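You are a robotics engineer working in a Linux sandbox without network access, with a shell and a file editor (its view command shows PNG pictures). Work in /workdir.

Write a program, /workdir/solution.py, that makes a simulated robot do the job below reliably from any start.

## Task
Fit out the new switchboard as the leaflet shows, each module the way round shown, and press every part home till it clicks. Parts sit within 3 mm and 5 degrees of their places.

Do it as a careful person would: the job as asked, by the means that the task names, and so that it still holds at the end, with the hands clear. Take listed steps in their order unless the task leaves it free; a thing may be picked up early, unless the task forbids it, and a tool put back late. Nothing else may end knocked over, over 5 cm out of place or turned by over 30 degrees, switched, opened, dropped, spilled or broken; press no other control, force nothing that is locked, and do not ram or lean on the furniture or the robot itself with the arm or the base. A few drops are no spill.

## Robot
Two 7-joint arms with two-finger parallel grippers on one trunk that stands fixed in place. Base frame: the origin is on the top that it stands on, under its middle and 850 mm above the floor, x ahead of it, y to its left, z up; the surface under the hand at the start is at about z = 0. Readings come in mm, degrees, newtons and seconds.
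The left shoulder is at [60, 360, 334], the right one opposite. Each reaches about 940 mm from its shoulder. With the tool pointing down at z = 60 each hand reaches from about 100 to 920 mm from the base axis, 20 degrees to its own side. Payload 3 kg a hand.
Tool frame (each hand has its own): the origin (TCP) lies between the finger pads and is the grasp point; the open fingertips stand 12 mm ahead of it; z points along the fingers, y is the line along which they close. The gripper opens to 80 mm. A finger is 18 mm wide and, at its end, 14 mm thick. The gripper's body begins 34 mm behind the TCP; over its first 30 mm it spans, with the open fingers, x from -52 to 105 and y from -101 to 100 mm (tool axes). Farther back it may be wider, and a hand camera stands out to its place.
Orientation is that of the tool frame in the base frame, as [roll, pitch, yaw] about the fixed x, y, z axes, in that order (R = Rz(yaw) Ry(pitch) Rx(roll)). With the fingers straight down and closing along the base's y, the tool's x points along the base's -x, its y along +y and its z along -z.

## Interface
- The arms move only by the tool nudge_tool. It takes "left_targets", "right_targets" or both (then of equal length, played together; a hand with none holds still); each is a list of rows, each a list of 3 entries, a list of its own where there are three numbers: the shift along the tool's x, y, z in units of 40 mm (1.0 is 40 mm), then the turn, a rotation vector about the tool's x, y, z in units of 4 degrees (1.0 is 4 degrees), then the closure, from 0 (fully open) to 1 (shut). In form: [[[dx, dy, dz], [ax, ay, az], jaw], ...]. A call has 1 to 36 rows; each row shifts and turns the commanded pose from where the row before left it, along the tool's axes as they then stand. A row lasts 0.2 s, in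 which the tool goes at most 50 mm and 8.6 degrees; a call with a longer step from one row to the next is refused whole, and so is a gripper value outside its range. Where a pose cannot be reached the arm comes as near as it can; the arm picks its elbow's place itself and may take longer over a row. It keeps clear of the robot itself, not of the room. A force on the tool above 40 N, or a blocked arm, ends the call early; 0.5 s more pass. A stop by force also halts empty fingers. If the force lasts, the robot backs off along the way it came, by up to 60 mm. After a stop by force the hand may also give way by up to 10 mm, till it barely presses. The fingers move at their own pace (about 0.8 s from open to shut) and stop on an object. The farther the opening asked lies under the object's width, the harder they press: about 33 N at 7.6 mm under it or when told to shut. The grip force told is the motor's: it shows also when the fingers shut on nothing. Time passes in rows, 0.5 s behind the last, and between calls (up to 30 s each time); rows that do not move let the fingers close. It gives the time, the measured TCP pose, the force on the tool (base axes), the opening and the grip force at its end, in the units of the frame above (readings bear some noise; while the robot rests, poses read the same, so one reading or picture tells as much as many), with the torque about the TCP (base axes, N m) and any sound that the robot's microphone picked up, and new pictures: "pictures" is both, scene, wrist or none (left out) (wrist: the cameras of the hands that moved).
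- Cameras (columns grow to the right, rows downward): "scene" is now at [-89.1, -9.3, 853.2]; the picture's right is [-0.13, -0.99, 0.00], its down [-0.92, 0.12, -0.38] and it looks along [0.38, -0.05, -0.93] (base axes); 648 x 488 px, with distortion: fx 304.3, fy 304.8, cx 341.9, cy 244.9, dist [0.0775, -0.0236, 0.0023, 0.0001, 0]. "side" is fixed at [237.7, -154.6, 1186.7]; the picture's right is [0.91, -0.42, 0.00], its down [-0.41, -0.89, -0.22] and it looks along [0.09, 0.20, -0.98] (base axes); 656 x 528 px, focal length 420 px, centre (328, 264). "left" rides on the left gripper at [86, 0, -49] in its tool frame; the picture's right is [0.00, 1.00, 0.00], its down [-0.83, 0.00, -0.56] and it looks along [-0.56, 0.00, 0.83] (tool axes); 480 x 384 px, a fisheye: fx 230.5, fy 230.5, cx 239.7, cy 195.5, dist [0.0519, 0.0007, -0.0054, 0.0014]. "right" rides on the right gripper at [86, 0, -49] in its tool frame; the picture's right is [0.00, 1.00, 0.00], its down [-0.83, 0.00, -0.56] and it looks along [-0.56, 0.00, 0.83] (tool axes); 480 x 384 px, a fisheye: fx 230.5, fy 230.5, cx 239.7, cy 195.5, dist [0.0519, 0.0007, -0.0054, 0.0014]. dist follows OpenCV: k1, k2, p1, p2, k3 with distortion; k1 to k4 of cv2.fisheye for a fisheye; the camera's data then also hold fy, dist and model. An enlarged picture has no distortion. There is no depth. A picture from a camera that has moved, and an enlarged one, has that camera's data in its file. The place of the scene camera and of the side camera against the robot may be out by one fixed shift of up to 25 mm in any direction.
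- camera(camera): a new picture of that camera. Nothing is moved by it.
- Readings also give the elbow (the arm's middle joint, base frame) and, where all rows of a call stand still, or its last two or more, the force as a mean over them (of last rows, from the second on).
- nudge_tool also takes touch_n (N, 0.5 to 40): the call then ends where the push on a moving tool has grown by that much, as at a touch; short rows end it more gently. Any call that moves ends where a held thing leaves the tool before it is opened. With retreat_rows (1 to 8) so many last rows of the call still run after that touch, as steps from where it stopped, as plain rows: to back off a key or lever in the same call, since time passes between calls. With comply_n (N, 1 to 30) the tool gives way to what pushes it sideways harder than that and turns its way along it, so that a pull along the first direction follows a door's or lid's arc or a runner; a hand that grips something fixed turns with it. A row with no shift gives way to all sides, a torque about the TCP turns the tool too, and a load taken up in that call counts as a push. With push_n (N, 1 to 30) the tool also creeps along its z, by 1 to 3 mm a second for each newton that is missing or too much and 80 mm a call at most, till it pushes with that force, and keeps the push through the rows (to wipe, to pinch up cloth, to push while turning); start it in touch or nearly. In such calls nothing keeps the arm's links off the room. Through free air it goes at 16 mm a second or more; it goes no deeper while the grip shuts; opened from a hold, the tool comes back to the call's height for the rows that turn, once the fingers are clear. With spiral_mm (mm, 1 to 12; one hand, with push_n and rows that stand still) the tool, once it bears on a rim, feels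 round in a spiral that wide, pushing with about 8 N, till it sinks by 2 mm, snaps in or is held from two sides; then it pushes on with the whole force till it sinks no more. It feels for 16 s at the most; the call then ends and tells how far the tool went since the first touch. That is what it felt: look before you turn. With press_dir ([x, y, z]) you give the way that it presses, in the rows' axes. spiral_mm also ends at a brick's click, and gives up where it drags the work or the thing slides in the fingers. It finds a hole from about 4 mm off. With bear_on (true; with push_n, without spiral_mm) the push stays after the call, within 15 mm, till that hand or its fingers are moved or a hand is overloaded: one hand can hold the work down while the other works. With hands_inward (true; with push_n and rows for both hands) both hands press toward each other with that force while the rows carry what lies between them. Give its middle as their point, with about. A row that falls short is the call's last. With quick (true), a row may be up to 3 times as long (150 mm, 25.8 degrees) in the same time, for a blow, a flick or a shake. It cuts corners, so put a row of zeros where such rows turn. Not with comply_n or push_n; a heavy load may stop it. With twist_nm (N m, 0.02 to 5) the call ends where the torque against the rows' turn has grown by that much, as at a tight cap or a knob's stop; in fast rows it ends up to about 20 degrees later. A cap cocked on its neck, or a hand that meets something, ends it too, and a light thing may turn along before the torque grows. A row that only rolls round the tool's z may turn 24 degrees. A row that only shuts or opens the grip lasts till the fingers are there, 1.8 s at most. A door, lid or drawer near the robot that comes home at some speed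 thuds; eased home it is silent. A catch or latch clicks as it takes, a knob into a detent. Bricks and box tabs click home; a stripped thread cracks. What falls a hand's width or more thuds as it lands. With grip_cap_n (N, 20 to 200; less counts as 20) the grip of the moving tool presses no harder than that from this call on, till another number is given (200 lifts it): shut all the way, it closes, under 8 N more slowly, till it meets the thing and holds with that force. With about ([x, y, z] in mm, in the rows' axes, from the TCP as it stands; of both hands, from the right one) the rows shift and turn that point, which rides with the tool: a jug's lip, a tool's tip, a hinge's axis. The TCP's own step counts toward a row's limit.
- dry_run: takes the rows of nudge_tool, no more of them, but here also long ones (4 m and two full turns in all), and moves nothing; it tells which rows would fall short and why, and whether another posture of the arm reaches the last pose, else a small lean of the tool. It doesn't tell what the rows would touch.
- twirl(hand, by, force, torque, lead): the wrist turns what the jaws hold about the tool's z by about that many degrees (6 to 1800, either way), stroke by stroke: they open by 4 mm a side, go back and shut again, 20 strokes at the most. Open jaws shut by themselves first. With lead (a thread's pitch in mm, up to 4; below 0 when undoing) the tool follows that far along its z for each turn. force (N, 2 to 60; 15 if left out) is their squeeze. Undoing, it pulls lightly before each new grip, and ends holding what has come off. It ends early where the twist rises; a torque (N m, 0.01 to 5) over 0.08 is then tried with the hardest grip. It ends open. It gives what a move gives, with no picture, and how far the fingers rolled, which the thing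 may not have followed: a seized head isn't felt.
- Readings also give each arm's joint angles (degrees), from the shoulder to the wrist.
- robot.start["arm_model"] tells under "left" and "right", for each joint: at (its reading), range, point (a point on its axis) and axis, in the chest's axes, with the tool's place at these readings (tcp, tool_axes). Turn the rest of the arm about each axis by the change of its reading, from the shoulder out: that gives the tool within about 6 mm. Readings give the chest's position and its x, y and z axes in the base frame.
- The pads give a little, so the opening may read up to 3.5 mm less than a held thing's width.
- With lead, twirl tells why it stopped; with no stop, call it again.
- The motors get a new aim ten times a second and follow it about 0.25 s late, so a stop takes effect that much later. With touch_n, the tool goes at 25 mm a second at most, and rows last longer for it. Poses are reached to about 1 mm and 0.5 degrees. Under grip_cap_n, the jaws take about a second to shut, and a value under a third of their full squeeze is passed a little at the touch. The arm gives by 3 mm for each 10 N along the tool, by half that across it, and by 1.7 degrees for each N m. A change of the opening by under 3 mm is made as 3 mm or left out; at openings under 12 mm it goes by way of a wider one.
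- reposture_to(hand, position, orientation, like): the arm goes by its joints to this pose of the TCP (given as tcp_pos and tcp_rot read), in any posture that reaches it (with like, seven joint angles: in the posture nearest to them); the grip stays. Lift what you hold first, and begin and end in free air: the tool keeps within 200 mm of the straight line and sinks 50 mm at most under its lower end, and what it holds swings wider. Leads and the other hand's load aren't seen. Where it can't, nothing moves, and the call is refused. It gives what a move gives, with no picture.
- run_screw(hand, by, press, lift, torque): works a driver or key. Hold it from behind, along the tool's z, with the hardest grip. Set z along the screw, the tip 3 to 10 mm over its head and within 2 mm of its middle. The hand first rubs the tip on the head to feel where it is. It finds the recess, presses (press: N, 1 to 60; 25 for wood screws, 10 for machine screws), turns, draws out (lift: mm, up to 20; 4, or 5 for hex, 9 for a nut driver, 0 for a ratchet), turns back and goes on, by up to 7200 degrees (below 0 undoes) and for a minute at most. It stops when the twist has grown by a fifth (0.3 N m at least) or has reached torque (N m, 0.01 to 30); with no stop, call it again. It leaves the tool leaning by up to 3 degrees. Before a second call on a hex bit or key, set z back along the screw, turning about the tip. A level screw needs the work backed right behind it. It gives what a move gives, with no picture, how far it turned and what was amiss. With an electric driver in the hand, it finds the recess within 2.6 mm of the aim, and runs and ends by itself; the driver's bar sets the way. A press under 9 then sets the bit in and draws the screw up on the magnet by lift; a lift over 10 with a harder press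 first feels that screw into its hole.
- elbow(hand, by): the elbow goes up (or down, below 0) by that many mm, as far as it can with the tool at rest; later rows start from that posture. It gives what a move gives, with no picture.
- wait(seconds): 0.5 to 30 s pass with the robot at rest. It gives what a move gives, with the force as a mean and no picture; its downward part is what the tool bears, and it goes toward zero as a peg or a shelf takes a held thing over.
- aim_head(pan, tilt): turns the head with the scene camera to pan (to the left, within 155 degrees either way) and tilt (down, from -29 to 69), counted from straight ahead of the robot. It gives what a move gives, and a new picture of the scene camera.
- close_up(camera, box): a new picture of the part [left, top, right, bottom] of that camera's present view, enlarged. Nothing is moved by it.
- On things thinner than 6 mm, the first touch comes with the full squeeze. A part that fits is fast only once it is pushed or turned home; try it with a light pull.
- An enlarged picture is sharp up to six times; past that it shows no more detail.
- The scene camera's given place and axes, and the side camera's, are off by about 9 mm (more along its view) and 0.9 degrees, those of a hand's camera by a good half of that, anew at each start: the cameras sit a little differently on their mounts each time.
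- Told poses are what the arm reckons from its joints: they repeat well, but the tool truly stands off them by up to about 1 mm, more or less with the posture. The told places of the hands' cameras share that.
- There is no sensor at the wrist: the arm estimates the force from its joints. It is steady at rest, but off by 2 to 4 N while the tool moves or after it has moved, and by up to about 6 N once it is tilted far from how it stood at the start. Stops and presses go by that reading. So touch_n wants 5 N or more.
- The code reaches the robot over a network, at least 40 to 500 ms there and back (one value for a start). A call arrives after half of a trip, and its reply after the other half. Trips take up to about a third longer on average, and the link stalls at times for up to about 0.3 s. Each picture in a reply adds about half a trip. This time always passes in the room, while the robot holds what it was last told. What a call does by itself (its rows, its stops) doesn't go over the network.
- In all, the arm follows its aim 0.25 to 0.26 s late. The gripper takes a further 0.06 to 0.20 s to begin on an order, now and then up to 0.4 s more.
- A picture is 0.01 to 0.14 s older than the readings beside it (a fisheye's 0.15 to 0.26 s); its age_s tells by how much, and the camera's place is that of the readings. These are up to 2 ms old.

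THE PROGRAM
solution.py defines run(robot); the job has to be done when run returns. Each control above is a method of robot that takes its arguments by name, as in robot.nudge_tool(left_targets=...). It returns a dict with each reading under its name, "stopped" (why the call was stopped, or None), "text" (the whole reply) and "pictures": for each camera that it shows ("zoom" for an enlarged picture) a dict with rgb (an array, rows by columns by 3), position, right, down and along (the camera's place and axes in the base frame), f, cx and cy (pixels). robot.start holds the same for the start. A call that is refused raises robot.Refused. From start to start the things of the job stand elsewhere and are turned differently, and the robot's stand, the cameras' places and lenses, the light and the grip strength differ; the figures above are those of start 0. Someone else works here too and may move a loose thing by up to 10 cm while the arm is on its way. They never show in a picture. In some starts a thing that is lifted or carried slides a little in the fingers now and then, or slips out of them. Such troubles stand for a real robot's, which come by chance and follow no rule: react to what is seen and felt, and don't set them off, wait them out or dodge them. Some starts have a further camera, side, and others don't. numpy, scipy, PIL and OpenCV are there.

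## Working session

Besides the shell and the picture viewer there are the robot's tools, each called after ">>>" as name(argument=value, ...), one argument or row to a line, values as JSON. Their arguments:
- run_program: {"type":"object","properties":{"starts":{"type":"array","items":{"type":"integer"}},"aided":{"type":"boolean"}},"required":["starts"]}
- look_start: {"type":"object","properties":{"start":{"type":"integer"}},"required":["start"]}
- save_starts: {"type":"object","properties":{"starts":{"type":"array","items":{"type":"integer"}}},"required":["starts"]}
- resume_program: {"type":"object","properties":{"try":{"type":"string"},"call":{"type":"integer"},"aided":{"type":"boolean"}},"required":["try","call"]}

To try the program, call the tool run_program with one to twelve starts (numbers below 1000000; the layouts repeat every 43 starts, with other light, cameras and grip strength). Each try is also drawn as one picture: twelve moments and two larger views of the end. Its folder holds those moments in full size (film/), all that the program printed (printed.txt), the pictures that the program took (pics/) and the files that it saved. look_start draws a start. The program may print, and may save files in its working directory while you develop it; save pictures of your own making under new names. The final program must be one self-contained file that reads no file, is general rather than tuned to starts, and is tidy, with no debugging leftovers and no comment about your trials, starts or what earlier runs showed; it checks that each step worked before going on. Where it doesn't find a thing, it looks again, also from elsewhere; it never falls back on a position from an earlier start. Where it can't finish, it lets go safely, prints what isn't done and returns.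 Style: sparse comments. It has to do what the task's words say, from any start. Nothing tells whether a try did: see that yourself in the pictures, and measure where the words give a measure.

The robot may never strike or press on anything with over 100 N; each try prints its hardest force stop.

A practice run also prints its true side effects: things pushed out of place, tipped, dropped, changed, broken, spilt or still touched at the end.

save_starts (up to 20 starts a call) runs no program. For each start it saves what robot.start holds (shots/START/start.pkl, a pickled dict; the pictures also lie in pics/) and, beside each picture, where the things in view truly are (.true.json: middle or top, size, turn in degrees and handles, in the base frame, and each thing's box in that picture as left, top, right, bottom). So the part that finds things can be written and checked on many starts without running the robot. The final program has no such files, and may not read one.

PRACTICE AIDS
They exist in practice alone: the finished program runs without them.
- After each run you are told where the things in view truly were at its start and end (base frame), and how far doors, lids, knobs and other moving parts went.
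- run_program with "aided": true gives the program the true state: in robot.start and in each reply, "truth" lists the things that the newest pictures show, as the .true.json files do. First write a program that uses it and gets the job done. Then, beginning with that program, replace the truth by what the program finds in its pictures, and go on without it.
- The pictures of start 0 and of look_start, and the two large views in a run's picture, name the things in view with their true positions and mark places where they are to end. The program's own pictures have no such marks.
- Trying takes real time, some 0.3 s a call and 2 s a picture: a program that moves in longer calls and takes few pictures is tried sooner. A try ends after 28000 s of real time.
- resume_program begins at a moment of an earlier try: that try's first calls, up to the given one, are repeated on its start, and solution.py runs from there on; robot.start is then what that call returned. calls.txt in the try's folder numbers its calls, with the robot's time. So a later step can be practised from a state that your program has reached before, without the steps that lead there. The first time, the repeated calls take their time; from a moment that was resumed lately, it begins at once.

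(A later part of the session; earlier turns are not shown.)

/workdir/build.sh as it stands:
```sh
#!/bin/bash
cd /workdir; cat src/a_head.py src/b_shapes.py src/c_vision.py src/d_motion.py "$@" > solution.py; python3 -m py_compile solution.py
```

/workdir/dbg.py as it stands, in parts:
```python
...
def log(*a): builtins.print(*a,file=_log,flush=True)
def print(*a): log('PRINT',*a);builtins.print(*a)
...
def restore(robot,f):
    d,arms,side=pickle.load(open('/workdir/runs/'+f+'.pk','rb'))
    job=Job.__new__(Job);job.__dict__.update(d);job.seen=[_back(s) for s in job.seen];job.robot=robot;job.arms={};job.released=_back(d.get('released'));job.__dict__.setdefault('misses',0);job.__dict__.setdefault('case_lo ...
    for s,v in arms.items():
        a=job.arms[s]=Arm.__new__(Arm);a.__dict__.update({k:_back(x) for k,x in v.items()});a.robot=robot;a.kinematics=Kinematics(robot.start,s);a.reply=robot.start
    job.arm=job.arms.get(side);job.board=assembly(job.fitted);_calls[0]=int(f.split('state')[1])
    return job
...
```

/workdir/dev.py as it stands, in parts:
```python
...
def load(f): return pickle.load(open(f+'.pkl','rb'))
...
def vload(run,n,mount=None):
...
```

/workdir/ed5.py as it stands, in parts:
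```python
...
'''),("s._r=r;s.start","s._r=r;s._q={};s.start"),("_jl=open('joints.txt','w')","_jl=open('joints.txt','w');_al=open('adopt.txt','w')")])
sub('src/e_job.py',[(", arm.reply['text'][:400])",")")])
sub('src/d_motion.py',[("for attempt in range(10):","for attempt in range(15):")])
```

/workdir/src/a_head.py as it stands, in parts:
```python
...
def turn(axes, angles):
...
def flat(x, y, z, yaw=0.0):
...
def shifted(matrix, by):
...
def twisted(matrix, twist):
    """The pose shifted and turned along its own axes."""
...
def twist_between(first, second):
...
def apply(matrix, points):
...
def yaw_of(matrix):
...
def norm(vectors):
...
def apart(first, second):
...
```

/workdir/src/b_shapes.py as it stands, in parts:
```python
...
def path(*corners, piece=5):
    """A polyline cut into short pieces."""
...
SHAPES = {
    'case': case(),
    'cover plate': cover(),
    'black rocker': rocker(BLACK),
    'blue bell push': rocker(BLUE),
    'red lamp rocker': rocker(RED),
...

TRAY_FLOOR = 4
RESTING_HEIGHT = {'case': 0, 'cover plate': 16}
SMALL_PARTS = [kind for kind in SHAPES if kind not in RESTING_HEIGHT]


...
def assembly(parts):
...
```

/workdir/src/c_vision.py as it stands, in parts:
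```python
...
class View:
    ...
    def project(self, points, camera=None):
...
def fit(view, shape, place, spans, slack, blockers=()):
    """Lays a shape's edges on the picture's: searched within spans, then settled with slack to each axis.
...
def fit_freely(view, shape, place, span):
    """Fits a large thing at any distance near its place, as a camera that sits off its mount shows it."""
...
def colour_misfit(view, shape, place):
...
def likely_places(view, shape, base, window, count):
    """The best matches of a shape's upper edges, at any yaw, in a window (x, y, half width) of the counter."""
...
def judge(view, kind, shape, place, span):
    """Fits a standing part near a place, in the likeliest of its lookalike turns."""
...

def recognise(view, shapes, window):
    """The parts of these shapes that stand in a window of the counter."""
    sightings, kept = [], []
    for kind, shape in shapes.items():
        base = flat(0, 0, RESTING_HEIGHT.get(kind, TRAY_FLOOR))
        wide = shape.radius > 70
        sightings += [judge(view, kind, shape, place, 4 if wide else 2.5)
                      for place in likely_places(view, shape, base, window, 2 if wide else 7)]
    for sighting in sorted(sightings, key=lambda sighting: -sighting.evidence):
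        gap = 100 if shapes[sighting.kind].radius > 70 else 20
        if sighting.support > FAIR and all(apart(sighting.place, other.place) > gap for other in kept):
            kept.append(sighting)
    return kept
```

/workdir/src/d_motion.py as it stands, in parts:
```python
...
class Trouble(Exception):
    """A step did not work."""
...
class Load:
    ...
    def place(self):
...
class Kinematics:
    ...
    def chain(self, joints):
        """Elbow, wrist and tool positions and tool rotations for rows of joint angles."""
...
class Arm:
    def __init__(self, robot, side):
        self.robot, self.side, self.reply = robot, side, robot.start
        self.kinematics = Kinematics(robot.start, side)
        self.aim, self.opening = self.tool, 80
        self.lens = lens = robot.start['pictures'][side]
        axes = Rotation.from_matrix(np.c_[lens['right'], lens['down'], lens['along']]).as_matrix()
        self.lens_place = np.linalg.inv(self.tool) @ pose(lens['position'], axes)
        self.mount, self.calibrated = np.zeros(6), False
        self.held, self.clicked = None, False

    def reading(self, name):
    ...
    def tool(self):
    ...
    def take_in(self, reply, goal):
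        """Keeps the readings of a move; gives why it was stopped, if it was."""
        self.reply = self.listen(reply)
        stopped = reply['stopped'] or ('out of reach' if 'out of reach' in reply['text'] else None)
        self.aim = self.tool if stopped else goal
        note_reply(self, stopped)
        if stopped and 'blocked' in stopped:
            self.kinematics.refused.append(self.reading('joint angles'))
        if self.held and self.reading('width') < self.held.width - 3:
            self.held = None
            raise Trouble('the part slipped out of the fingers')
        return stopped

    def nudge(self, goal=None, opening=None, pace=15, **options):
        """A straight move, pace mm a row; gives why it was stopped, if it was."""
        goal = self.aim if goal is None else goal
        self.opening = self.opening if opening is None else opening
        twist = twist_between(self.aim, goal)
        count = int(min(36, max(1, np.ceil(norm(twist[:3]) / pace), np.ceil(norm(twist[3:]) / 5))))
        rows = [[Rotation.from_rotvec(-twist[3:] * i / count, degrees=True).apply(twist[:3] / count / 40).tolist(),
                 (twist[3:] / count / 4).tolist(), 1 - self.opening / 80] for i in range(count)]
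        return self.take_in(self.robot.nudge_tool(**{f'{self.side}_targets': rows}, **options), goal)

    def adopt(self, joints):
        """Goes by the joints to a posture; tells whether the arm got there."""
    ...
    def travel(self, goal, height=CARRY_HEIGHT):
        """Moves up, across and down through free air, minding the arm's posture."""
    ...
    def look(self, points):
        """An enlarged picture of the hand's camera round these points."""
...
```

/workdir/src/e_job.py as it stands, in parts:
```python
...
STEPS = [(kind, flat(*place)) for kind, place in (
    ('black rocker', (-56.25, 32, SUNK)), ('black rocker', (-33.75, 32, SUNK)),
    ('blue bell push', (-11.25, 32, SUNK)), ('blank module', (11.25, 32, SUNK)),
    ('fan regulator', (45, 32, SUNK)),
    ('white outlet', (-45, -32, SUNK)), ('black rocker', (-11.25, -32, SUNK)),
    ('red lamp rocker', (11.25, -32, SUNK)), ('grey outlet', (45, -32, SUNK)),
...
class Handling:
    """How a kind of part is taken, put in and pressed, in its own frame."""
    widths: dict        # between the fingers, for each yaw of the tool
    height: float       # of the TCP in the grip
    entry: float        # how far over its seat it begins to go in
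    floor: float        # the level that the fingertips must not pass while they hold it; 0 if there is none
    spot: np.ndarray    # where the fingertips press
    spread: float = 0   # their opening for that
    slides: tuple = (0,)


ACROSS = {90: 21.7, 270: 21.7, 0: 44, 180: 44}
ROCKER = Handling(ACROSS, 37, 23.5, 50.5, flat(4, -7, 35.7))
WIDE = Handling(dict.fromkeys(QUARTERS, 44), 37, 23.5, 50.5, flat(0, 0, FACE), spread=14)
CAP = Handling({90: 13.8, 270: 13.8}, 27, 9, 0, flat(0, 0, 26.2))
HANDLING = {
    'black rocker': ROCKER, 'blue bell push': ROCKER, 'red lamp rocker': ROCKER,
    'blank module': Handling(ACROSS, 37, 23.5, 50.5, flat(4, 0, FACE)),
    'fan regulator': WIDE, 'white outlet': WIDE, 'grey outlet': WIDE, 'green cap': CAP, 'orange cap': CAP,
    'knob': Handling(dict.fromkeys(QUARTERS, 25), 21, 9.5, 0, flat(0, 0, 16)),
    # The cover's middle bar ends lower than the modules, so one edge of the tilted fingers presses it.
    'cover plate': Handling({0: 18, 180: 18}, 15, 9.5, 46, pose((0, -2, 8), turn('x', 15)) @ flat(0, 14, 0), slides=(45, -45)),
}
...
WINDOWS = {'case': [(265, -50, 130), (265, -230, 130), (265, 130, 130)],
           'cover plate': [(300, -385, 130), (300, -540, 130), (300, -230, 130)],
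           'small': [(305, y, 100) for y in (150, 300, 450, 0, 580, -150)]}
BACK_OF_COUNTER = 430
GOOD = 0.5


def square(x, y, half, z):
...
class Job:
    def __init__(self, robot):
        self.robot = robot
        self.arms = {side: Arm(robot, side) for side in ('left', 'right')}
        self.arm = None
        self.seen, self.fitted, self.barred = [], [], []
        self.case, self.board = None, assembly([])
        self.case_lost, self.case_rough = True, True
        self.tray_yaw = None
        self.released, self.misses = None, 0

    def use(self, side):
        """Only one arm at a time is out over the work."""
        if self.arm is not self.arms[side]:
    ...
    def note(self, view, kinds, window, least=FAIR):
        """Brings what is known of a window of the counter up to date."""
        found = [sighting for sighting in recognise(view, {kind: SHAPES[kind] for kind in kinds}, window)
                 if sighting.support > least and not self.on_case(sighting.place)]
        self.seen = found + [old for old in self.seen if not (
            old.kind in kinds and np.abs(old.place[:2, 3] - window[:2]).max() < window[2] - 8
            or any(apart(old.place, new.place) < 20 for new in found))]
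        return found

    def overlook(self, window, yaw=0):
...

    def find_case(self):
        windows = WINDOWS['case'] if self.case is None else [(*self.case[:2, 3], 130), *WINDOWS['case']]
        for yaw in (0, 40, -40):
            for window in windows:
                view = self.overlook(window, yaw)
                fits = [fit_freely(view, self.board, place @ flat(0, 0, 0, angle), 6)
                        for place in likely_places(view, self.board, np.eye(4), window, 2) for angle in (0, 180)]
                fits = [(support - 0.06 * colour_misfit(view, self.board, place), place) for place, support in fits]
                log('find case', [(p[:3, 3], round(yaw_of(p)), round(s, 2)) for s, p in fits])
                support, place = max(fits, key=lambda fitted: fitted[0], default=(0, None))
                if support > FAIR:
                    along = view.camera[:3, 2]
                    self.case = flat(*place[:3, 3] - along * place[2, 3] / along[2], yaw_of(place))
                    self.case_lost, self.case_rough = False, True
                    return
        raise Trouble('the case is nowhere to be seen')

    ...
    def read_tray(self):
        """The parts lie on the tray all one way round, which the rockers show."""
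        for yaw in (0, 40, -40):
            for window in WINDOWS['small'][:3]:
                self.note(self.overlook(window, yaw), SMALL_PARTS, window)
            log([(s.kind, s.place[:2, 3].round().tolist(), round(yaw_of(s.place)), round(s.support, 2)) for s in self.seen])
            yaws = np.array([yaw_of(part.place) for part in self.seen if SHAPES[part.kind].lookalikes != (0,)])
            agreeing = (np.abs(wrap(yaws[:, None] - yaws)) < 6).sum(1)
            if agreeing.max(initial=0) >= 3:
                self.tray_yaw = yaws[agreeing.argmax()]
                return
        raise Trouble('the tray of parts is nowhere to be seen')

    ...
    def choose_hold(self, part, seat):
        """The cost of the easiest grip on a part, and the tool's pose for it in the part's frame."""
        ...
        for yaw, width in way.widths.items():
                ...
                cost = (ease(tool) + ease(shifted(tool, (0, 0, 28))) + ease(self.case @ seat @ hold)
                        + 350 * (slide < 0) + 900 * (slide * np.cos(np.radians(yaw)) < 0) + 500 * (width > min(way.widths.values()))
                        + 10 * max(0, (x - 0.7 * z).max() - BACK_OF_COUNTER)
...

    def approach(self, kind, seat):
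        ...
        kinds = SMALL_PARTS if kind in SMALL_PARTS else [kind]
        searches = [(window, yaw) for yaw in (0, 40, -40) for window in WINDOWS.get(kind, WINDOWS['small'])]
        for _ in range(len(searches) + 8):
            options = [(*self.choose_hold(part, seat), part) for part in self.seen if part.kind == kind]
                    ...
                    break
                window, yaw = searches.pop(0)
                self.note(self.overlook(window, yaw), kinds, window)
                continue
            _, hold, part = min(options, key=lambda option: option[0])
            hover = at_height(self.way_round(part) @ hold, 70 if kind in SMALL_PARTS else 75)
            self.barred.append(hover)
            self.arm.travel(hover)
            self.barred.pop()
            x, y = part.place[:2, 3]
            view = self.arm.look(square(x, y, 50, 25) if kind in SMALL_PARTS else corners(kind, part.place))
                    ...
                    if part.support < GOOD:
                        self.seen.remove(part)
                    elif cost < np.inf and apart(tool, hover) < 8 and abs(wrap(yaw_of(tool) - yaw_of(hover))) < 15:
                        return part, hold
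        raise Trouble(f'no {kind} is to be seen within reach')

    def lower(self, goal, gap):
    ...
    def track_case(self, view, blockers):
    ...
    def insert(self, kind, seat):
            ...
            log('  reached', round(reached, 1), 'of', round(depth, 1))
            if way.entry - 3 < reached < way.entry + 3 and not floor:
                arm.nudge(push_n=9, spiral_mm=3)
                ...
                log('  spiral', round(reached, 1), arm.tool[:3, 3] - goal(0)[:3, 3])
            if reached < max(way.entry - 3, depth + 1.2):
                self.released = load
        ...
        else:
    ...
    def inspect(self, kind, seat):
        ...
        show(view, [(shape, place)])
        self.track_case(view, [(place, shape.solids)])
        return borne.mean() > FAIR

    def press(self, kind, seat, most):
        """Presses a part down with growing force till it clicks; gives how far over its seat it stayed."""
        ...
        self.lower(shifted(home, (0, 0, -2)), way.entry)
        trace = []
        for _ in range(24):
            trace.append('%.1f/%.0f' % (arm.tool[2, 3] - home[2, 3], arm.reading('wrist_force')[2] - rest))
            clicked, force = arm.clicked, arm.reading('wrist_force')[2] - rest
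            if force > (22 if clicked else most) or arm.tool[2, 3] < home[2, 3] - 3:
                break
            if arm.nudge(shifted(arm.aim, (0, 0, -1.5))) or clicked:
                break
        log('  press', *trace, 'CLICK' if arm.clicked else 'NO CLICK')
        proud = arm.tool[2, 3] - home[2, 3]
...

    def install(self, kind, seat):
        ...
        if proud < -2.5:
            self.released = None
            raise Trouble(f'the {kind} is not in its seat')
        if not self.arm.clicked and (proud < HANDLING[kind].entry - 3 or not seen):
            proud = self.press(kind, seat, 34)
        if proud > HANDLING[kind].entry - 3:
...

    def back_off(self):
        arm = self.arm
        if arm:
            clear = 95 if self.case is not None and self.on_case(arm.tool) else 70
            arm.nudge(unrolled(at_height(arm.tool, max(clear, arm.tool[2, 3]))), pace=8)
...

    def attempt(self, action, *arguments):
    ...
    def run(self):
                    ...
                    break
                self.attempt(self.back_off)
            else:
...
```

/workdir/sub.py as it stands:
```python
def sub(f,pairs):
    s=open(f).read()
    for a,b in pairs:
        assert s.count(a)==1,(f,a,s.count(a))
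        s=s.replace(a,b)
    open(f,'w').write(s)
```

```bash
cd /workdir && cat > t30.py <<'EOF'
from dev import *
import re,os
from multiprocessing import Pool
def job(run):
    L=open(f'runs/{run}/log.txt').read()
    m=re.search(r'\[v(\d+)\] \[v(\d+)\] \[v(\d+)\] \[\(',L)
    k=re.search(r'close knob \[(.*?)\]',L)
    if not m: return run,None
    true=np.array([float(x) for x in k[1].split()]) if k else (np.array([379,315,4]) if '22' in run else None)
    if true is None: return run,None
    out=[]
    for n,y in zip(m.groups(),(150,300,450)):
        if abs(true[1]-y)>100: continue
        v=vload(run,int(n));sh=SHAPES['knob']
        pl=likely_places(v,sh,flat(0,0,4),(305,y,100),7)
        js=[judge(v,'knob',sh,p,2.5) for p in pl]
        t=judge(v,'knob',sh,flat(*true),2.5)
        out.append((int(n),'rank',[i for i,p in enumerate(pl) if norm(p[:2,3]-true[:2])<4],'true sup %.2f ev %.1f col %.1f'%(t.support,t.evidence,colour_misfit(v,sh,t.place)),'false',max([round(j.support,2) for j in js if norm(j.place[:2,3]-true[:2])>4],default=0)))
    return run,out
runs=[os.path.basename(d) for d in sorted(glob.glob('runs/02[347]_*'))]
with Pool(4) as p:
    for r in p.map(job,runs): print(*r)
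EOF
nproc; python3 t30.py; python3 m2.py 2 600 raw 027_start22:6,7
```

```text
2
023_start10 None
023_start11 [(6, 'rank', [0], 'true sup 0.45 ev 1.4 col 0.1', 'false', np.float64(0.41))]
023_start12 [(6, 'rank', [0], 'true sup 0.37 ev -0.9 col 0.0', 'false', np.float64(0.37))]
023_start13 [(6, 'rank', [0], 'true sup 0.49 ev 2.5 col 0.1', 'false', np.float64(0.38))]
023_start4 [(6, 'rank', [], 'true sup 0.46 ev 1.7 col 0.1', 'false', np.float64(0.38))]
023_start5 [(6, 'rank', [0], 'true sup 0.40 ev -0.2 col 0.0', 'false', np.float64(0.37))]
023_start6 None
023_start7 [(6, 'rank', [0], 'true sup 0.46 ev 1.3 col 0.2', 'false', np.float64(0.37))]
024_start0 [(6, 'rank', [0], 'true sup 0.36 ev -2.1 col 0.5', 'false', np.float64(0.38))]
024_start10 None
024_start14 [(6, 'rank', [0], 'true sup 0.58 ev 5.0 col 0.1', 'false', np.float64(0.35))]
024_start15 [(6, 'rank', [1], 'true sup 0.44 ev 1.1 col 0.1', 'false', np.float64(0.35))]
024_start16 [(6, 'rank', [0], 'true sup 0.54 ev 4.0 col 0.0', 'false', np.float64(0.38)), (7, 'rank', [0], 'true sup 0.54 ev 3.8 col 0.0', 'false', np.float64(0.38))]
024_start3 [(6, 'rank', [1], 'true sup 0.49 ev 2.8 col 0.0', 'false', np.float64(0.38))]
024_start6 [(6, 'rank', [2], 'true sup 0.45 ev 1.1 col 0.1', 'false', np.float64(0.35))]
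024_start8 [(6, 'rank', [0], 'true sup 0.30 ev -3.8 col 0.3', 'false', np.float64(0.37))]
027_start10 None
027_start17 None
027_start18 [(6, 'rank', [0], 'true sup 0.33 ev -2.3 col 0.1', 'false', np.float64(0.33))]
027_start19 [(6, 'rank', [], 'true sup -0.05 ev -19.3 col 2.7', 'false', np.float64(0.53))]
027_start2 [(6, 'rank', [2], 'true sup 0.56 ev 4.6 col 0.1', 'false', np.float64(0.4)), (7, 'rank', [0], 'true sup 0.47 ev 1.9 col 0.1', 'false', np.float64(0.34))]
027_start20 None
027_start21 [(6, 'rank', [0], 'true sup 0.55 ev 4.4 col 0.0', 'false', np.float64(0.42))]
027_start22 [(6, 'rank', [0], 'true sup 0.34 ev -2.1 col 0.0', 'false', np.float64(0.34))]
```

View /workdir/v/a.png

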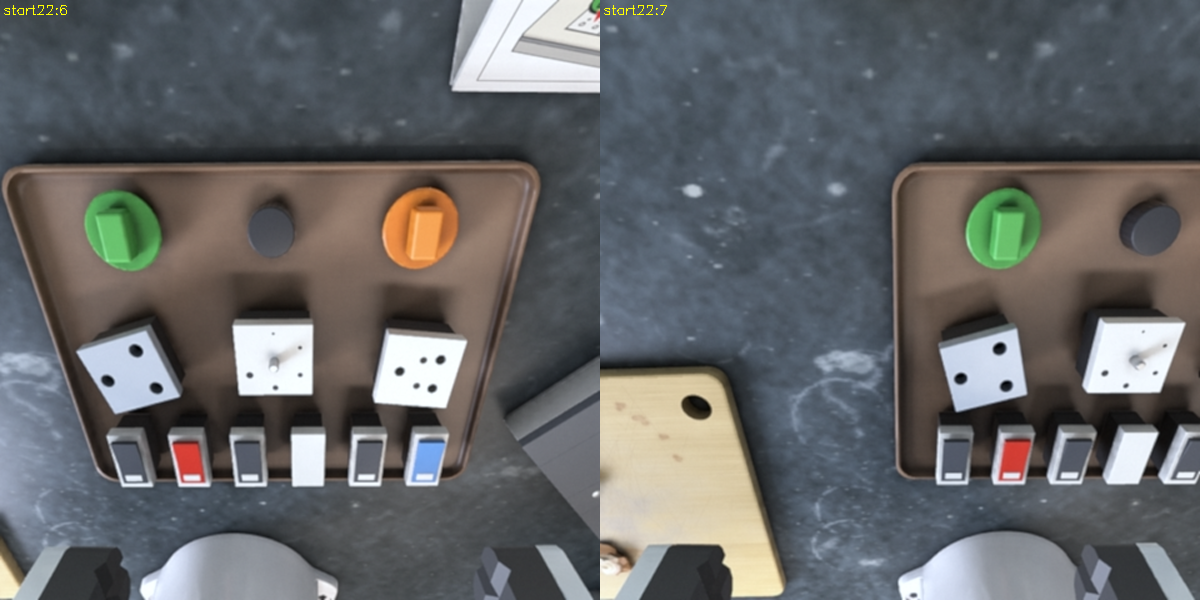

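```bash
cd /workdir && cat > t31.py <<'EOF'
from dev import *
import re,os
ims=[];data=[]
for d in sorted(glob.glob('runs/02[0347]_*')):
    run=os.path.basename(d);L=open(d+'/log.txt').read()
    m=re.search(r'\[v(\d+)\] \[v(\d+)\] \[v(\d+)\] \[\(',L)
    k=re.search(r'\[v(\d+)\] close knob \[(.*?)\] \S+ sup (\S+)',L)
    if not m or not k: continue
    true=np.array([float(x) for x in k[2].split()]);row=[]
    data.append((run,int(m[2]),int(k[1]),true))
    for n in (int(m[2]),int(k[1])):
        v=vload(run,n);px=v.project(apply(flat(*true),[(30,30,8),(-30,-30,8),(30,-30,8),(-30,30,8)]));c=px.mean(0);h=np.ptp(px,axis=0).max()/2
        M=np.array([[75/h,0,75-c[0]*75/h],[0,75/h,75-c[1]*75/h]]);row.append(cv2.warpAffine(np.clip(v.image,0,255).astype(np.uint8)[:,:,::-1].copy(),M,(150,150)))
    im=np.hstack(row);cv2.putText(im,run[:3]+run[9:]+' '+k[3],(3,12),0,.4,(0,255,255),1);ims.append(im)
while len(ims)%4: ims.append(ims[0]*0)
cv2.imwrite('v/a.png',np.vstack([np.hstack(ims[i:i+4]) for i in range(0,len(ims),4)]));pickle.dump(data,open('knobs.pk','wb'))
EOF
python3 t31.py
```

```text
(no output)
```

View /workdir/v/a.png

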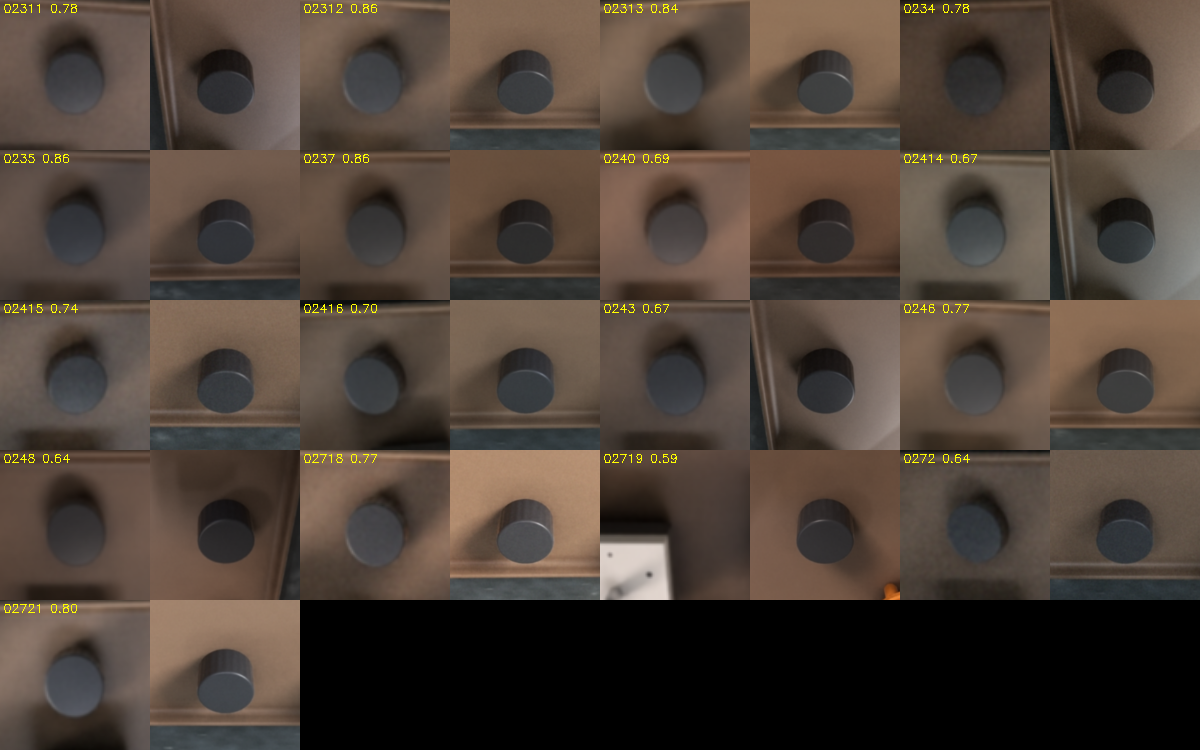

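```bash
cd /workdir && cat > t32.py <<'EOF'
import glob,numpy as np,collections
np.set_printoptions(precision=0,suppress=True,linewidth=200)
R=[]
for f in glob.glob('runs/027_*/adopt.txt'):
    for l in open(f): R.append((f[5:16],*eval(l)))
print(len(R),collections.Counter((r[5] is None,(r[6] or '')[:150]) for r in R))
ref=[r for r in R if r[5] is None]
seen=set()
for r in ref:
    k=(r[0],r[2],tuple(np.round(np.array(r[3])/8)))
    if k in seen: continue
    seen.add(k);print(r[0][9:],r[1],r[2][0],np.array(r[3]),'->',np.array(r[4]))
ok=[r for r in R if r[5] is not None]
dev=np.array([np.abs(np.array(r[4])-r[5]).max() for r in ok]);print(np.percentile(dev,[50,90,99,100]))
EOF
python3 t32.py | cut -c1-330 | head -50
```

```text
3274 Counter({(False, ''): 3134, (True, 'it found no way there; nothing moved'): 140})
10 57 l [117.   6. -44. 162.  91.  -8.  72.] -> [120.  20. -48. 150.  33.   8.  98.]
10 194 l [ -6.  -2.  80. 165. 109.  -7.  73.] -> [-22. -16. 104. 163.  93.   3.  78.]
10 477 r [-57.   7.  45. 155. 165. -21.  85.] -> [ -9.  -9.   2. 166. 161.  -7.  94.]
22 239 l [ 83.  -1. -26. 166.  86.  -5. -17.] -> [ 96.   4. -35. 162.  65.  -2. -62.]
22 281 l [ 120.   -4.  -48.  172.   48.   -8. -106.] -> [ 87.   1. -23. 163.   1.  17. -74.]
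22 407 l [ 53.  -7.  -5. 170. 113.  -7.  -9.] -> [ 36.  -7.  23. 172.  77.  -3. -30.]
22 410 l [ 55.  -1.   4. 161. 121.  -6. -93.] -> [ 122.    4.  -55.  162.   74.   -1. -126.]
22 536 l [-60.  14.  56. 153. 156. -31.  17.] -> [-45.  12.  47. 166. 150. -17.  30.]
22 543 l [ 123.  -14. -120.  165.  145.  -21.   36.] -> [ 128.  -13. -124.  167.  144.  -18.   38.]
22 560 l [-57.  13.  53. 153. 158. -30.  15.] -> [-45.  12.  47. 166. 150. -17.  30.]
22 635 l [ 122.  -14. -120.  165.  145.  -21.   36.] -> [ 128.  -13. -124.  167.  144.  -18.   38.]
22 644 l [-42.  10.  38. 159. 162. -23.  12.] -> [-29.  10.  26. 164. 162. -16.  14.]
22 646 l [-47.   7.  42. 158. 165. -24.   8.] -> [-45.  12.  47. 166. 150. -17.  30.]
22 648 l [-66.  17.  69. 164. 140. -25.  42.] -> [-62.  16.  67. 169. 135. -20.  50.]
22 730 l [-42.  10.  37. 159. 162. -23.  12.] -> [-29.  10.  26. 164. 162. -16.  14.]
22 734 l [-68.  17.  68. 161. 142. -27.  37.] -> [-62.  16.  67. 169. 135. -20.  50.]
22 748 l [ 96.  -9. -98. 159. 152. -23.  24.] -> [ 128.  -13. -124.  167.  144.  -18.   38.]
22 828 l [-68.  17.  69. 161. 143. -27.  36.] -> [-62.  16.  67. 169. 135. -20.  50.]
22 879 l [-56.  13.  52. 153. 158. -30.  15.] -> [-45.  12.  47. 166. 150. -17.  30.]
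22 918 l [-40.  10.  35. 159. 164. -23.  10.] -> [-29.  10.  26. 164. 162. -16.  14.]
21 145 l [ 41.   2.  33. 166.  60.  -6. -72.] -> [  70.   15.   -2.  145.    3.    4. -104.]
21 487 r [-60.   8.  46. 154. 165. -21.  90.] -> [-11.  -8.   1. 166. 162.  -7.  98.]
21 491 r [-78.  11.  65. 146. 161. -31.  93.] -> [-28. -18.  25. 168. 158.   2.  92.]
19 213 l [-10.  -8.  65. 163. 137.  -4. -81.] -> [   1.   -6.   62.  165.   93.    1. -110.]
19 263 l [ 33.   4.  44. 168.  38.  -9.  26.] -> [ 52.   3.  14. 162.  -3.  16.  58.]
19 420 l [ -49.   21.   92.  164.  -54.   26. -188.] -> [ -68.   12.  109.  169.  -53.   12. -188.]
19 659 l [ 32.   4.  25. 167.  26.  -8. -71.] -> [ 46.   4.   4. 160.  -1.  17. -50.]
18 36 l [  53.   -7.    9.  171.  106.   -5. -105.] -> [  26.   -9.   14.  170.  159.   -3. -120.]
18 40 l [  92.  -18.  -45.  174.  102.   -4. -179.] -> [ 95. -17. -65. 164. 162.  -2.  92.]
18 105 l [-54.  12.  44. 157. 156. -25.  12.] -> [  2.  -3.  -6. 163. 158. -15.  12.]
18 298 l [ 57.   2. -22. 166. -54.  -5.   6.] -> [ 48.   7.   5. 158. -16.  -2.  38.]
18 398 l [ 94.  13. -14. 152.  84. -12.  46.] -> [121.  18. -48. 151.  25.   4.  84.]
18 609 l [ 14.   1.  57. 167.  55.  -6. -87.] -> [ 75.   8.  -2. 157.   4.  -1. -80.]
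18 652 l [ 17.   2.  37. 166.  50.  -5. -82.] -> [ 61.  19.   2. 133.  -2.  29. -84.]
2/ 43 l [  8. -16.  38. 172. 148.   3. -75.] -> [ 12. -13.   6. 172. 154.  -6. -44.]
2/ 166 l [ 43.   5.  24. 167.  29.  -8.  13.] -> [ 54.   4.   5. 159.  -2.  16.  36.]
2/ 259 l [ 47.  -6.  -2. 168. 121.  -7. -28.] -> [ 50.  -7.   6. 172.  81.  -5. -46.]
2/ 343 l [-17.  -3.  74. 162. 133. -11. -12.] -> [-16.  -5.  81. 163. 103.  -3. -60.]
2/ 503 r [ 19.  -9.  12. 170. 159.  -4. -31.] -> [ 15. -10.  17. 172. 160.  -2. -32.]
17 49 l [-12.   8.  51. 160. 158. -16.  60.] -> [ 26. -10.  18. 172. 158.  -2.  66.]
17 198 l [-14.  -2.  69. 161. 138. -12.  -9.] -> [-15.  -9.  81. 165. 106.  -1. -32.]
17 332 l [-31.  -7. 103. 165. 100.  -5.  73.] -> [-23. -27.  98. 162.  69.  18.  88.]
17 442 l [-44.  10.  56. 160. 149. -16. -49.] -> [-18.  -8.  32. 171. 157.  -0. -52.]
[ 2.  7. 21. 68.]
```

```bash
cd /workdir && sed -n 124,146p runs/027_start20/calls.txt | cut -c1-260; grep -E "^\((13[3-9]|14[0-2])," runs/027_start20/adopt.txt | python3 -c "
import sys,numpy as np
np.set_printoptions(precision=0,suppress=True)
for l in sys.stdin:
    r=eval(l);print(r[0],np.array(r[3]),np.array(r[4]),r[5])"; ls runs/027_start20/film runs/027_start20/pics | head -30 | tr '\n' ' '
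```

```text
124 176.7 s nudge_tool
125 182.3 s reposture_to
126 184.4 s reposture_to
127 186.5 s reposture_to
128 188.7 s reposture_to
129 190.7 s reposture_to
130 192.7 s reposture_to
131 194.6 s reposture_to
132 196.0 s reposture_to
133 198.6 s reposture_to
134 200.4 s reposture_to
135 201.7 s reposture_to
136 203.0 s reposture_to
137 204.1 s reposture_to
138 204.2 s close_up
139 207.8 s nudge_tool
140 208.6 s nudge_tool
141 209.8 s nudge_tool
142 212.1 s nudge_tool
143 213.1 s nudge_tool
144 214.7 s nudge_tool
145 216.9 s reposture_to
146 219.1 s reposture_to
133 [ 84.  -3. -23. 162. 139.  -8.  66.] [ 86.  -4. -24. 162. 138.  -8.  67.] None
134 [ 47.  -9.   8. 168. 155.  -5.  82.] [ 45.  -9.   8. 168. 159.  -6.  76.] None
135 [ 28.  -6.  26. 168. 157.  -2.  80.] [ 28.  -6.  25. 168. 158.  -2.  78.] None
136 [ 10.   3.  42. 162. 156.  -8.  78.] [ 20.   3.  30. 162. 160.  -8.  73.] None
137 [ 12.  13.  39. 157. 149. -15.  84.] [ 12.  12.  40. 157. 148. -15.  85.] None
runs/027_start20/film: 00_0s.png 01_50s.png 02_84s.png 03_135s.png 04_193s.png 05_299s.png 06_412s.png 07_603s.png 08_710s.png 09_878s.png 10_1027s.png 11_1216s.png  runs/027_start20/pics: 000_left.json 000_left.png 000_right.json 000_right.png 000_scene.json 000_scene.png 000_side.json 000_side.png 011_zoom.json 011_zoom.png 016_zoom.json 016_zoom.png 020_zoom.json 020_zoom.png 024_zoom.json 
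```

```bash
cd /workdir && sed -n 146,154p runs/027_start20/calls.txt | cut -c1-260; grep -E "^\((14[3-9]|15[0-2])," runs/027_start20/adopt.txt | python3 -c "
import sys,numpy as np,pickle
for f in ('a_head','b_shapes','c_vision','d_motion'): exec(open(f'/workdir/src/{f}.py').read())
K=Kinematics(pickle.load(open('shots/20/start.pkl','rb')),'left')
np.set_printoptions(precision=0,suppress=True)
for l in sys.stdin:
    r=eval(l);p,R=K.chain(np.array(r[5]))[2:];q=K.chain(np.array(r[4]))[2];print(r[0],p[0],q[0],'tilt',round(np.degrees(np.arccos(-R[0,2,2]))),round(yaw_of(R[0])),r[6])"; python3 m2.py 2 600 raw 027_start20:15,18
```

```text
146 219.1 s reposture_to
147 220.5 s reposture_to
148 222.2 s reposture_to
149 223.6 s nudge_tool
150 225.2 s nudge_tool
151 227.7 s reposture_to
152 229.7 s reposture_to
153 231.7 s reposture_to
154 233.6 s reposture_toTraceback (most recent call last):
  File "<string>", line 7, in <module>
    r=eval(l);p,R=K.chain(np.array(r[5]))[2:];q=K.chain(np.array(r[4]))[2];print(r[0],p[0],q[0],'tilt',round(np.degrees(np.arccos(-R[0,2,2]))),round(yaw_of(R[0])),r[6])
                  ~~~~~~~^^^^^^^^^^^^^^^^
  File "<string>", line 46, in chain
TypeError: unsupported operand type(s) for *: 'NoneType' and 'int'
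```

View /workdir/v/a.png

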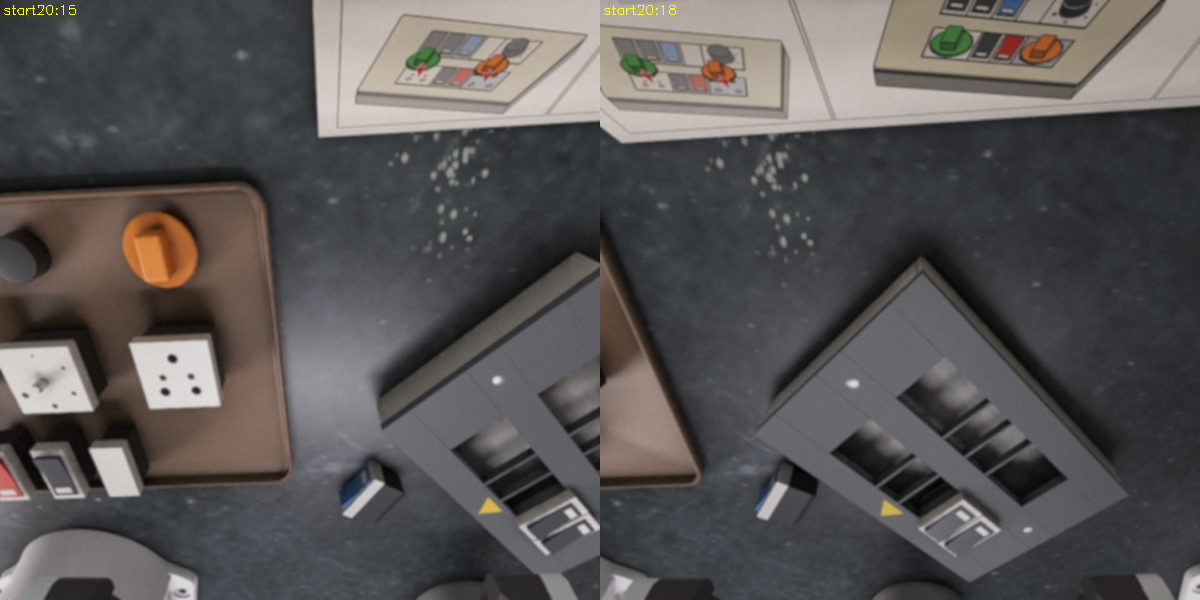

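```bash
cd /workdir && cat > t33.py <<'EOF'
from dev import *
import re,os,collections
from multiprocessing import Pool
def job(run):
    L=open(f'runs/{run}/log.txt').read();out=[]
    for m in re.finditer(r'\[v(\d+)\] close ([a-z ]+) \[(.*?)\] (\S+) sup (\S+)',L):
        if m[2]=='cover plate' or float(m[5])<.5: continue
        v=vload(run,int(m[1]));sh=SHAPES[m[2]];p=flat(*[float(x) for x in m[3].split()],float(m[4]))
        ray=p[:3,3]+[0,0,sh.top*.8]-v.camera[:3,3];ev=[]
        for z in (0,4,8):
            s=judge(v,m[2],sh,shifted(p,ray*(z-4)/ray[2]),1.5);ev.append(s.evidence)
        q=shifted(p,ray*(-2)/ray[2])
        for _ in range(2): q,b=fit(v,sh,q,[.5,.5,0,0,0,0],[9,9,9,0,0,0 if m[2]=='knob' else 3])
        out.append((m[2],q[2,3],ev[1]-ev[0],ev[1]-ev[2]))
    return out
runs=[os.path.basename(d) for d in sorted(glob.glob('runs/02[47]_*'))]
D=collections.defaultdict(list)
with Pool(2) as p:
    for r in p.map(job,runs):
        for k,*x in r: D[k].append(x)
for k,x in D.items():
    x=np.array(x);print(k,len(x),'z',np.percentile(x[:,0],[0,50,100]),'ev4-ev0',np.percentile(x[:,1],[0,50]),'ev4-ev8',np.percentile(x[:,2],[0,50]))
EOF
python3 t33.py
```

```text
black rocker 47 z [3.77 4.48 5.16] ev4-ev0 [25.79 35.06] ev4-ev8 [19.61 29.96]
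blue bell push 16 z [3.76 4.65 5.35] ev4-ev0 [21.93 29.18] ev4-ev8 [17.88 25.56]
blank module 15 z [3.64 4.12 4.58] ev4-ev0 [12.39 16.64] ev4-ev8 [16.16 20.79]
fan regulator 16 z [3.68 4.28 4.65] ev4-ev0 [47.03 57.27] ev4-ev8 [41.86 53.3 ]
white outlet 15 z [4.07 4.57 5.41] ev4-ev0 [28.66 44.6 ] ev4-ev8 [10.41 39.81]
red lamp rocker 15 z [3.67 4.19 4.72] ev4-ev0 [33.04 41.5 ] ev4-ev8 [18.46 29.32]
grey outlet 17 z [3.32 4.18 4.68] ev4-ev0 [10.56 37.78] ev4-ev8 [14.2  35.65]
knob 12 z [4.81 5.19 5.59] ev4-ev0 [3.68 6.97] ev4-ev8 [1.7  3.97]
green cap 11 z [2.22 4.05 4.49] ev4-ev0 [22.35 26.34] ev4-ev8 [17.33 24.19]
orange cap 12 z [3.45 4.12 4.39] ev4-ev0 [24.5  28.16] ev4-ev8 [16.91 24.87]
```

```bash
cd /workdir && cp -r src src_bak027 && cat > p30.py <<'EOF'
from sub import sub
sub('src/b_shapes.py',[("""TRAY_FLOOR = 4
RESTING_HEIGHT = {'case': 0, 'cover plate': 16}
SMALL_PARTS = [kind for kind in SHAPES if kind not in RESTING_HEIGHT]
""","""SMALL_PARTS = [kind for kind in SHAPES if kind not in ('case', 'cover plate')]
# A part stands on the tray or on its rest, or else on the bare counter.
LEVELS = {'cover plate': (16, 0), **dict.fromkeys(SMALL_PARTS, (4, 0))}
""")])
sub('src/c_vision.py',[("""def recognise(view, shapes, window):
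    \"\"\"The parts of these shapes that stand in a window of the counter.\"\"\"
    sightings, kept = [], []
    for kind, shape in shapes.items():
        base = flat(0, 0, RESTING_HEIGHT.get(kind, TRAY_FLOOR))
        wide = shape.radius > 70
        sightings += [judge(view, kind, shape, place, 4 if wide else 2.5)
                      for place in likely_places(view, shape, base, window, 2 if wide else 7)]
    for sighting in sorted(sightings, key=lambda sighting: -sighting.evidence):
        gap = 100 if shapes[sighting.kind].radius > 70 else 20
""","""def recognise(view, kinds, window):
    \"\"\"The parts of these kinds that stand in a window of the counter.\"\"\"
    sightings, kept = [], []
    for kind in kinds:
        span, count = (2.5, 7 if window[2] > 60 else 4) if kind in SMALL_PARTS else (4, 2)
        sightings += [judge(view, kind, SHAPES[kind], place, span) for level in LEVELS[kind]
                      for place in likely_places(view, SHAPES[kind], flat(0, 0, level), window, count)]
    for sighting in sorted(sightings, key=lambda sighting: -sighting.evidence):
        gap = 20 if sighting.kind in SMALL_PARTS else 100
""")])
sub('src/d_motion.py',[("""    def nudge(self, goal=None, opening=None, pace=15, **options):
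        \"\"\"A straight move, pace mm a row; gives why it was stopped, if it was.\"\"\"
        goal = self.aim if goal is None else goal
        self.opening = self.opening if opening is None else opening
        twist = twist_between(self.aim, goal)
        count = int(min(36, max(1, np.ceil(norm(twist[:3]) / pace), np.ceil(norm(twist[3:]) / 5))))
        rows = [[Rotation.from_rotvec(-twist[3:] * i / count, degrees=True).apply(twist[:3] / count / 40).tolist(),
                 (twist[3:] / count / 4).tolist(), 1 - self.opening / 80] for i in range(count)]
        return self.take_in(self.robot.nudge_tool(**{f'{self.side}_targets': rows}, **options), goal)
""","""    def glide(self, stations, **options):
        \"\"\"Moves through a row of poses; gives why it was stopped, if it was.\"\"\"
        twists = map(twist_between, [self.aim, *stations], stations)
        rows = [[(twist[:3] / 40).tolist(), (twist[3:] / 4).tolist(), 1 - self.opening / 80] for twist in twists]
        return self.take_in(self.robot.nudge_tool(**{f'{self.side}_targets': rows}, **options), stations[-1])

    def nudge(self, goal=None, opening=None, pace=15, **options):
        \"\"\"A straight move, pace mm a row.\"\"\"
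        self.opening = self.opening if opening is None else float(opening)
        twist = twist_between(self.aim, self.aim if goal is None else goal)
        count = int(min(36, max(1, np.ceil(norm(twist[:3]) / pace), np.ceil(norm(twist[3:]) / 5))))
        return self.glide([twisted(self.aim, twist * (i + 1) / count) for i in range(count)], **options)

    def rub(self, radius):
        \"\"\"Moves level in a widening spiral, and back to its middle.\"\"\"
        return self.glide([*(shifted(self.aim, turn('z', 30 * i)[:, 0] * radius * i / 35) for i in range(1, 36)), self.aim])
"""),
("""        self.held, self.clicked = None, False
""","""        self.held, self.lost, self.clicked = None, None, False
"""),
("""            self.held = None
            raise Trouble('the part slipped""","""            self.held, self.lost = None, self.held
            raise Trouble('the part slipped""")])
sub('src/e_job.py',[
("""           'small': [(305, y, 100) for y in (150, 300, 450, 0, 580, -150)]}""",
"""           'tray': [(305, y, 100) for y in (300, 150, 450, 0, 580, -150)]}"""),
("""        self.released, self.misses = None, 0

    def use""","""        self.released, self.misses = None, 0
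        self.last_known = 300

    def use"""),
("recognise(view, {kind: SHAPES[kind] for kind in kinds}, window)","recognise(view, kinds, window)"),
("""    def find_case(self):
""","""    def search(self, kind, window, yaw):
        \"\"\"Looks for a part that is missing; for a small one, enlarged patch by patch.\"\"\"
        view = self.overlook(window, yaw)
        if kind not in SMALL_PARTS:
            self.note(view, [kind], window)
            return
        for x in 170, 270, 370:
            for y in window[1] - 50, window[1] + 50:
                self.note(self.arm.look(square(x, y, 75, 20)), SMALL_PARTS, (x, y, 55), CLEAR)

    def find_case(self):
        board = assembly(STEPS[:len(self.fitted) + bool(self.released)])
"""),
("""                fits = [fit_freely(view, self.board, place @ flat(0, 0, 0, angle), 6)
                        for place in likely_places(view, self.board, np.eye(4), window, 2) for angle in (0, 180)]
                fits = [(support - 0.06 * colour_misfit(view, self.board, place), place) for place, support in fits]""",
"""                fits = [fit_freely(view, board, place @ flat(0, 0, 0, angle), 6)
                        for place in likely_places(view, board, np.eye(4), window, 2) for angle in (0, 180)]
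                fits = [(support - 0.06 * colour_misfit(view, board, place), place) for place, support in fits]"""),
("GOOD = 0.5\n","CLEAR, GOOD = 0.43, 0.5\n"),
("""            for window in WINDOWS['small'][:3]:
                self.note(self.overlook(window, yaw), SMALL_PARTS, window)""","""            for window in sorted(WINDOWS['tray'][:3]):
                self.note(self.overlook(window, yaw), SMALL_PARTS, window, CLEAR)"""),
("""+ 350 * (slide < 0) + 900 * (slide * np.cos(np.radians(yaw)) < 0) + 500 * (width > min(way.widths.values()))""",
"""+ 500 * (slide < 0) + 500 * (slide * np.cos(np.radians(yaw)) > 0)
                        + 500 * (width > min(way.widths.values()))"""),
("""        searches = [(window, yaw) for yaw in (0, 40, -40) for window in WINDOWS.get(kind, WINDOWS['small'])]
""","""        windows = WINDOWS.get(kind) or sorted(WINDOWS['tray'], key=lambda window: abs(window[1] - self.last_known))
        searches = [(window, yaw) for yaw in (0, 40) for window in windows]
"""),
("""                window, yaw = searches.pop(0)
                self.note(self.overlook(window, yaw), kinds, window)
""","""                self.search(kind, *searches.pop(0))
"""),
("""            self.barred.append(hover)
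            self.arm.travel(hover)
            self.barred.pop()
""","""            self.seen.remove(part)
            self.barred.append(hover)
            self.arm.travel(hover)
            self.barred.pop()
"""),
("""    entry: float        # how far over its seat it begins to go in
""","""    entry: float        # how far over its seat it begins to go in
    let_go: float       # how far over its seat it may be let go
"""),
("ROCKER = Handling(ACROSS, 37, 23.5, 50.5,","ROCKER = Handling(ACROSS, 37, 23.5, 20.5, 50.5,"),
("44), 37, 23.5, 50.5,","44), 37, 23.5, 20.5, 50.5,"),
("27, 9, 0, flat","27, 9, 6, 0, flat"),
("Handling(ACROSS, 37, 23.5, 50.5, flat(4, 0","Handling(ACROSS, 37, 23.5, 20.5, 50.5, flat(4, 0"),
("21, 9.5, 0, flat","21, 9.5, 6.5, 0, flat"),
("15, 9.5, 46, pose","15, 9.5, 11, 46, pose"),
("if way.entry - 3 < reached < way.entry + 3 and not floor:","if way.let_go < reached < way.entry + 3 and not floor:"),
("if reached < max(way.entry - 3, depth + 1.2):","if reached < way.let_go:"),
("""        self.track_case(view, [(place, shape.solids)])
        return""","""        if kind in SMALL_PARTS or borne.mean() < CLEAR:
            self.track_case(view, [(place, shape.solids)])
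        return"""),
("""        trace = []
        for _ in range(24):
""","""        trace = []
        rubs = [4, 2.5] if kind == 'cover plate' else []
        for _ in range(24):
"""),
("""            if arm.nudge(shifted(arm.aim, (0, 0, -1.5))) or clicked:
                break
""","""            if rubs and force > 7 and arm.tool[2, 3] > home[2, 3] + 3:
                # The cover lies on the modules' heads; slid about, it drops over them.
                trace.append('RUB')
                arm.rub(rubs.pop())
            elif arm.nudge(shifted(arm.aim, (0, 0, -1.5))) or clicked:
                break
"""),
("proud = self.press(kind, seat, 34)","proud = self.press(kind, seat, 32)"),
("""    def back_off(self):
        arm = self.arm
        if arm:
""","""    def back_off(self, seat):
        arm = self.arm
        if arm and arm.lost:
            place = arm.tool @ arm.lost.place
            if apart(place, self.case @ seat) < 4:
                self.released = arm.lost
            self.last_known, arm.lost = place[1, 3], None
        if arm:
"""),
("self.attempt(self.back_off)","self.attempt(self.back_off, seat)"),
("""        self.released = None
        self.fitted.append""","""        self.released, self.last_known = None, 300
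        self.fitted.append"""),
])
sub('dbg.py',[("job.__dict__.setdefault('misses',0);","job.__dict__.setdefault('misses',0);job.__dict__.setdefault('last_known',300);"),("a.robot=robot;","a.robot=robot;a.__dict__.setdefault('lost',None);")])
EOF
python3 p30.py && grep -n "TRAY_FLOOR\|RESTING" src/[a-e]_*.py | grep -v old; awk '/===== cover plate/,0' runs/027_start17/log.txt | grep -n "placed" | head -2;  awk '/===== cover plate/,0' runs/024_start10/log.txt | grep -n "placed" | head -2; ls runs/027_start17/state5*; cat > e8.py <<'EOF'
def run(robot):
    job=restore(robot,'027_start17/state545');job.run()
EOF
./build.sh src/e_job.py e8.py dbg.py
```

```text
21:  -- placed t 790.3 call 545
30:  -- placed t 812.5 call 568
14:  -- placed t 787.0 call 511
23:  -- placed t 826.2 call 547
runs/027_start17/state527.pk
runs/027_start17/state545.pk
runs/027_start17/state56.pk
runs/027_start17/state568.pk
```

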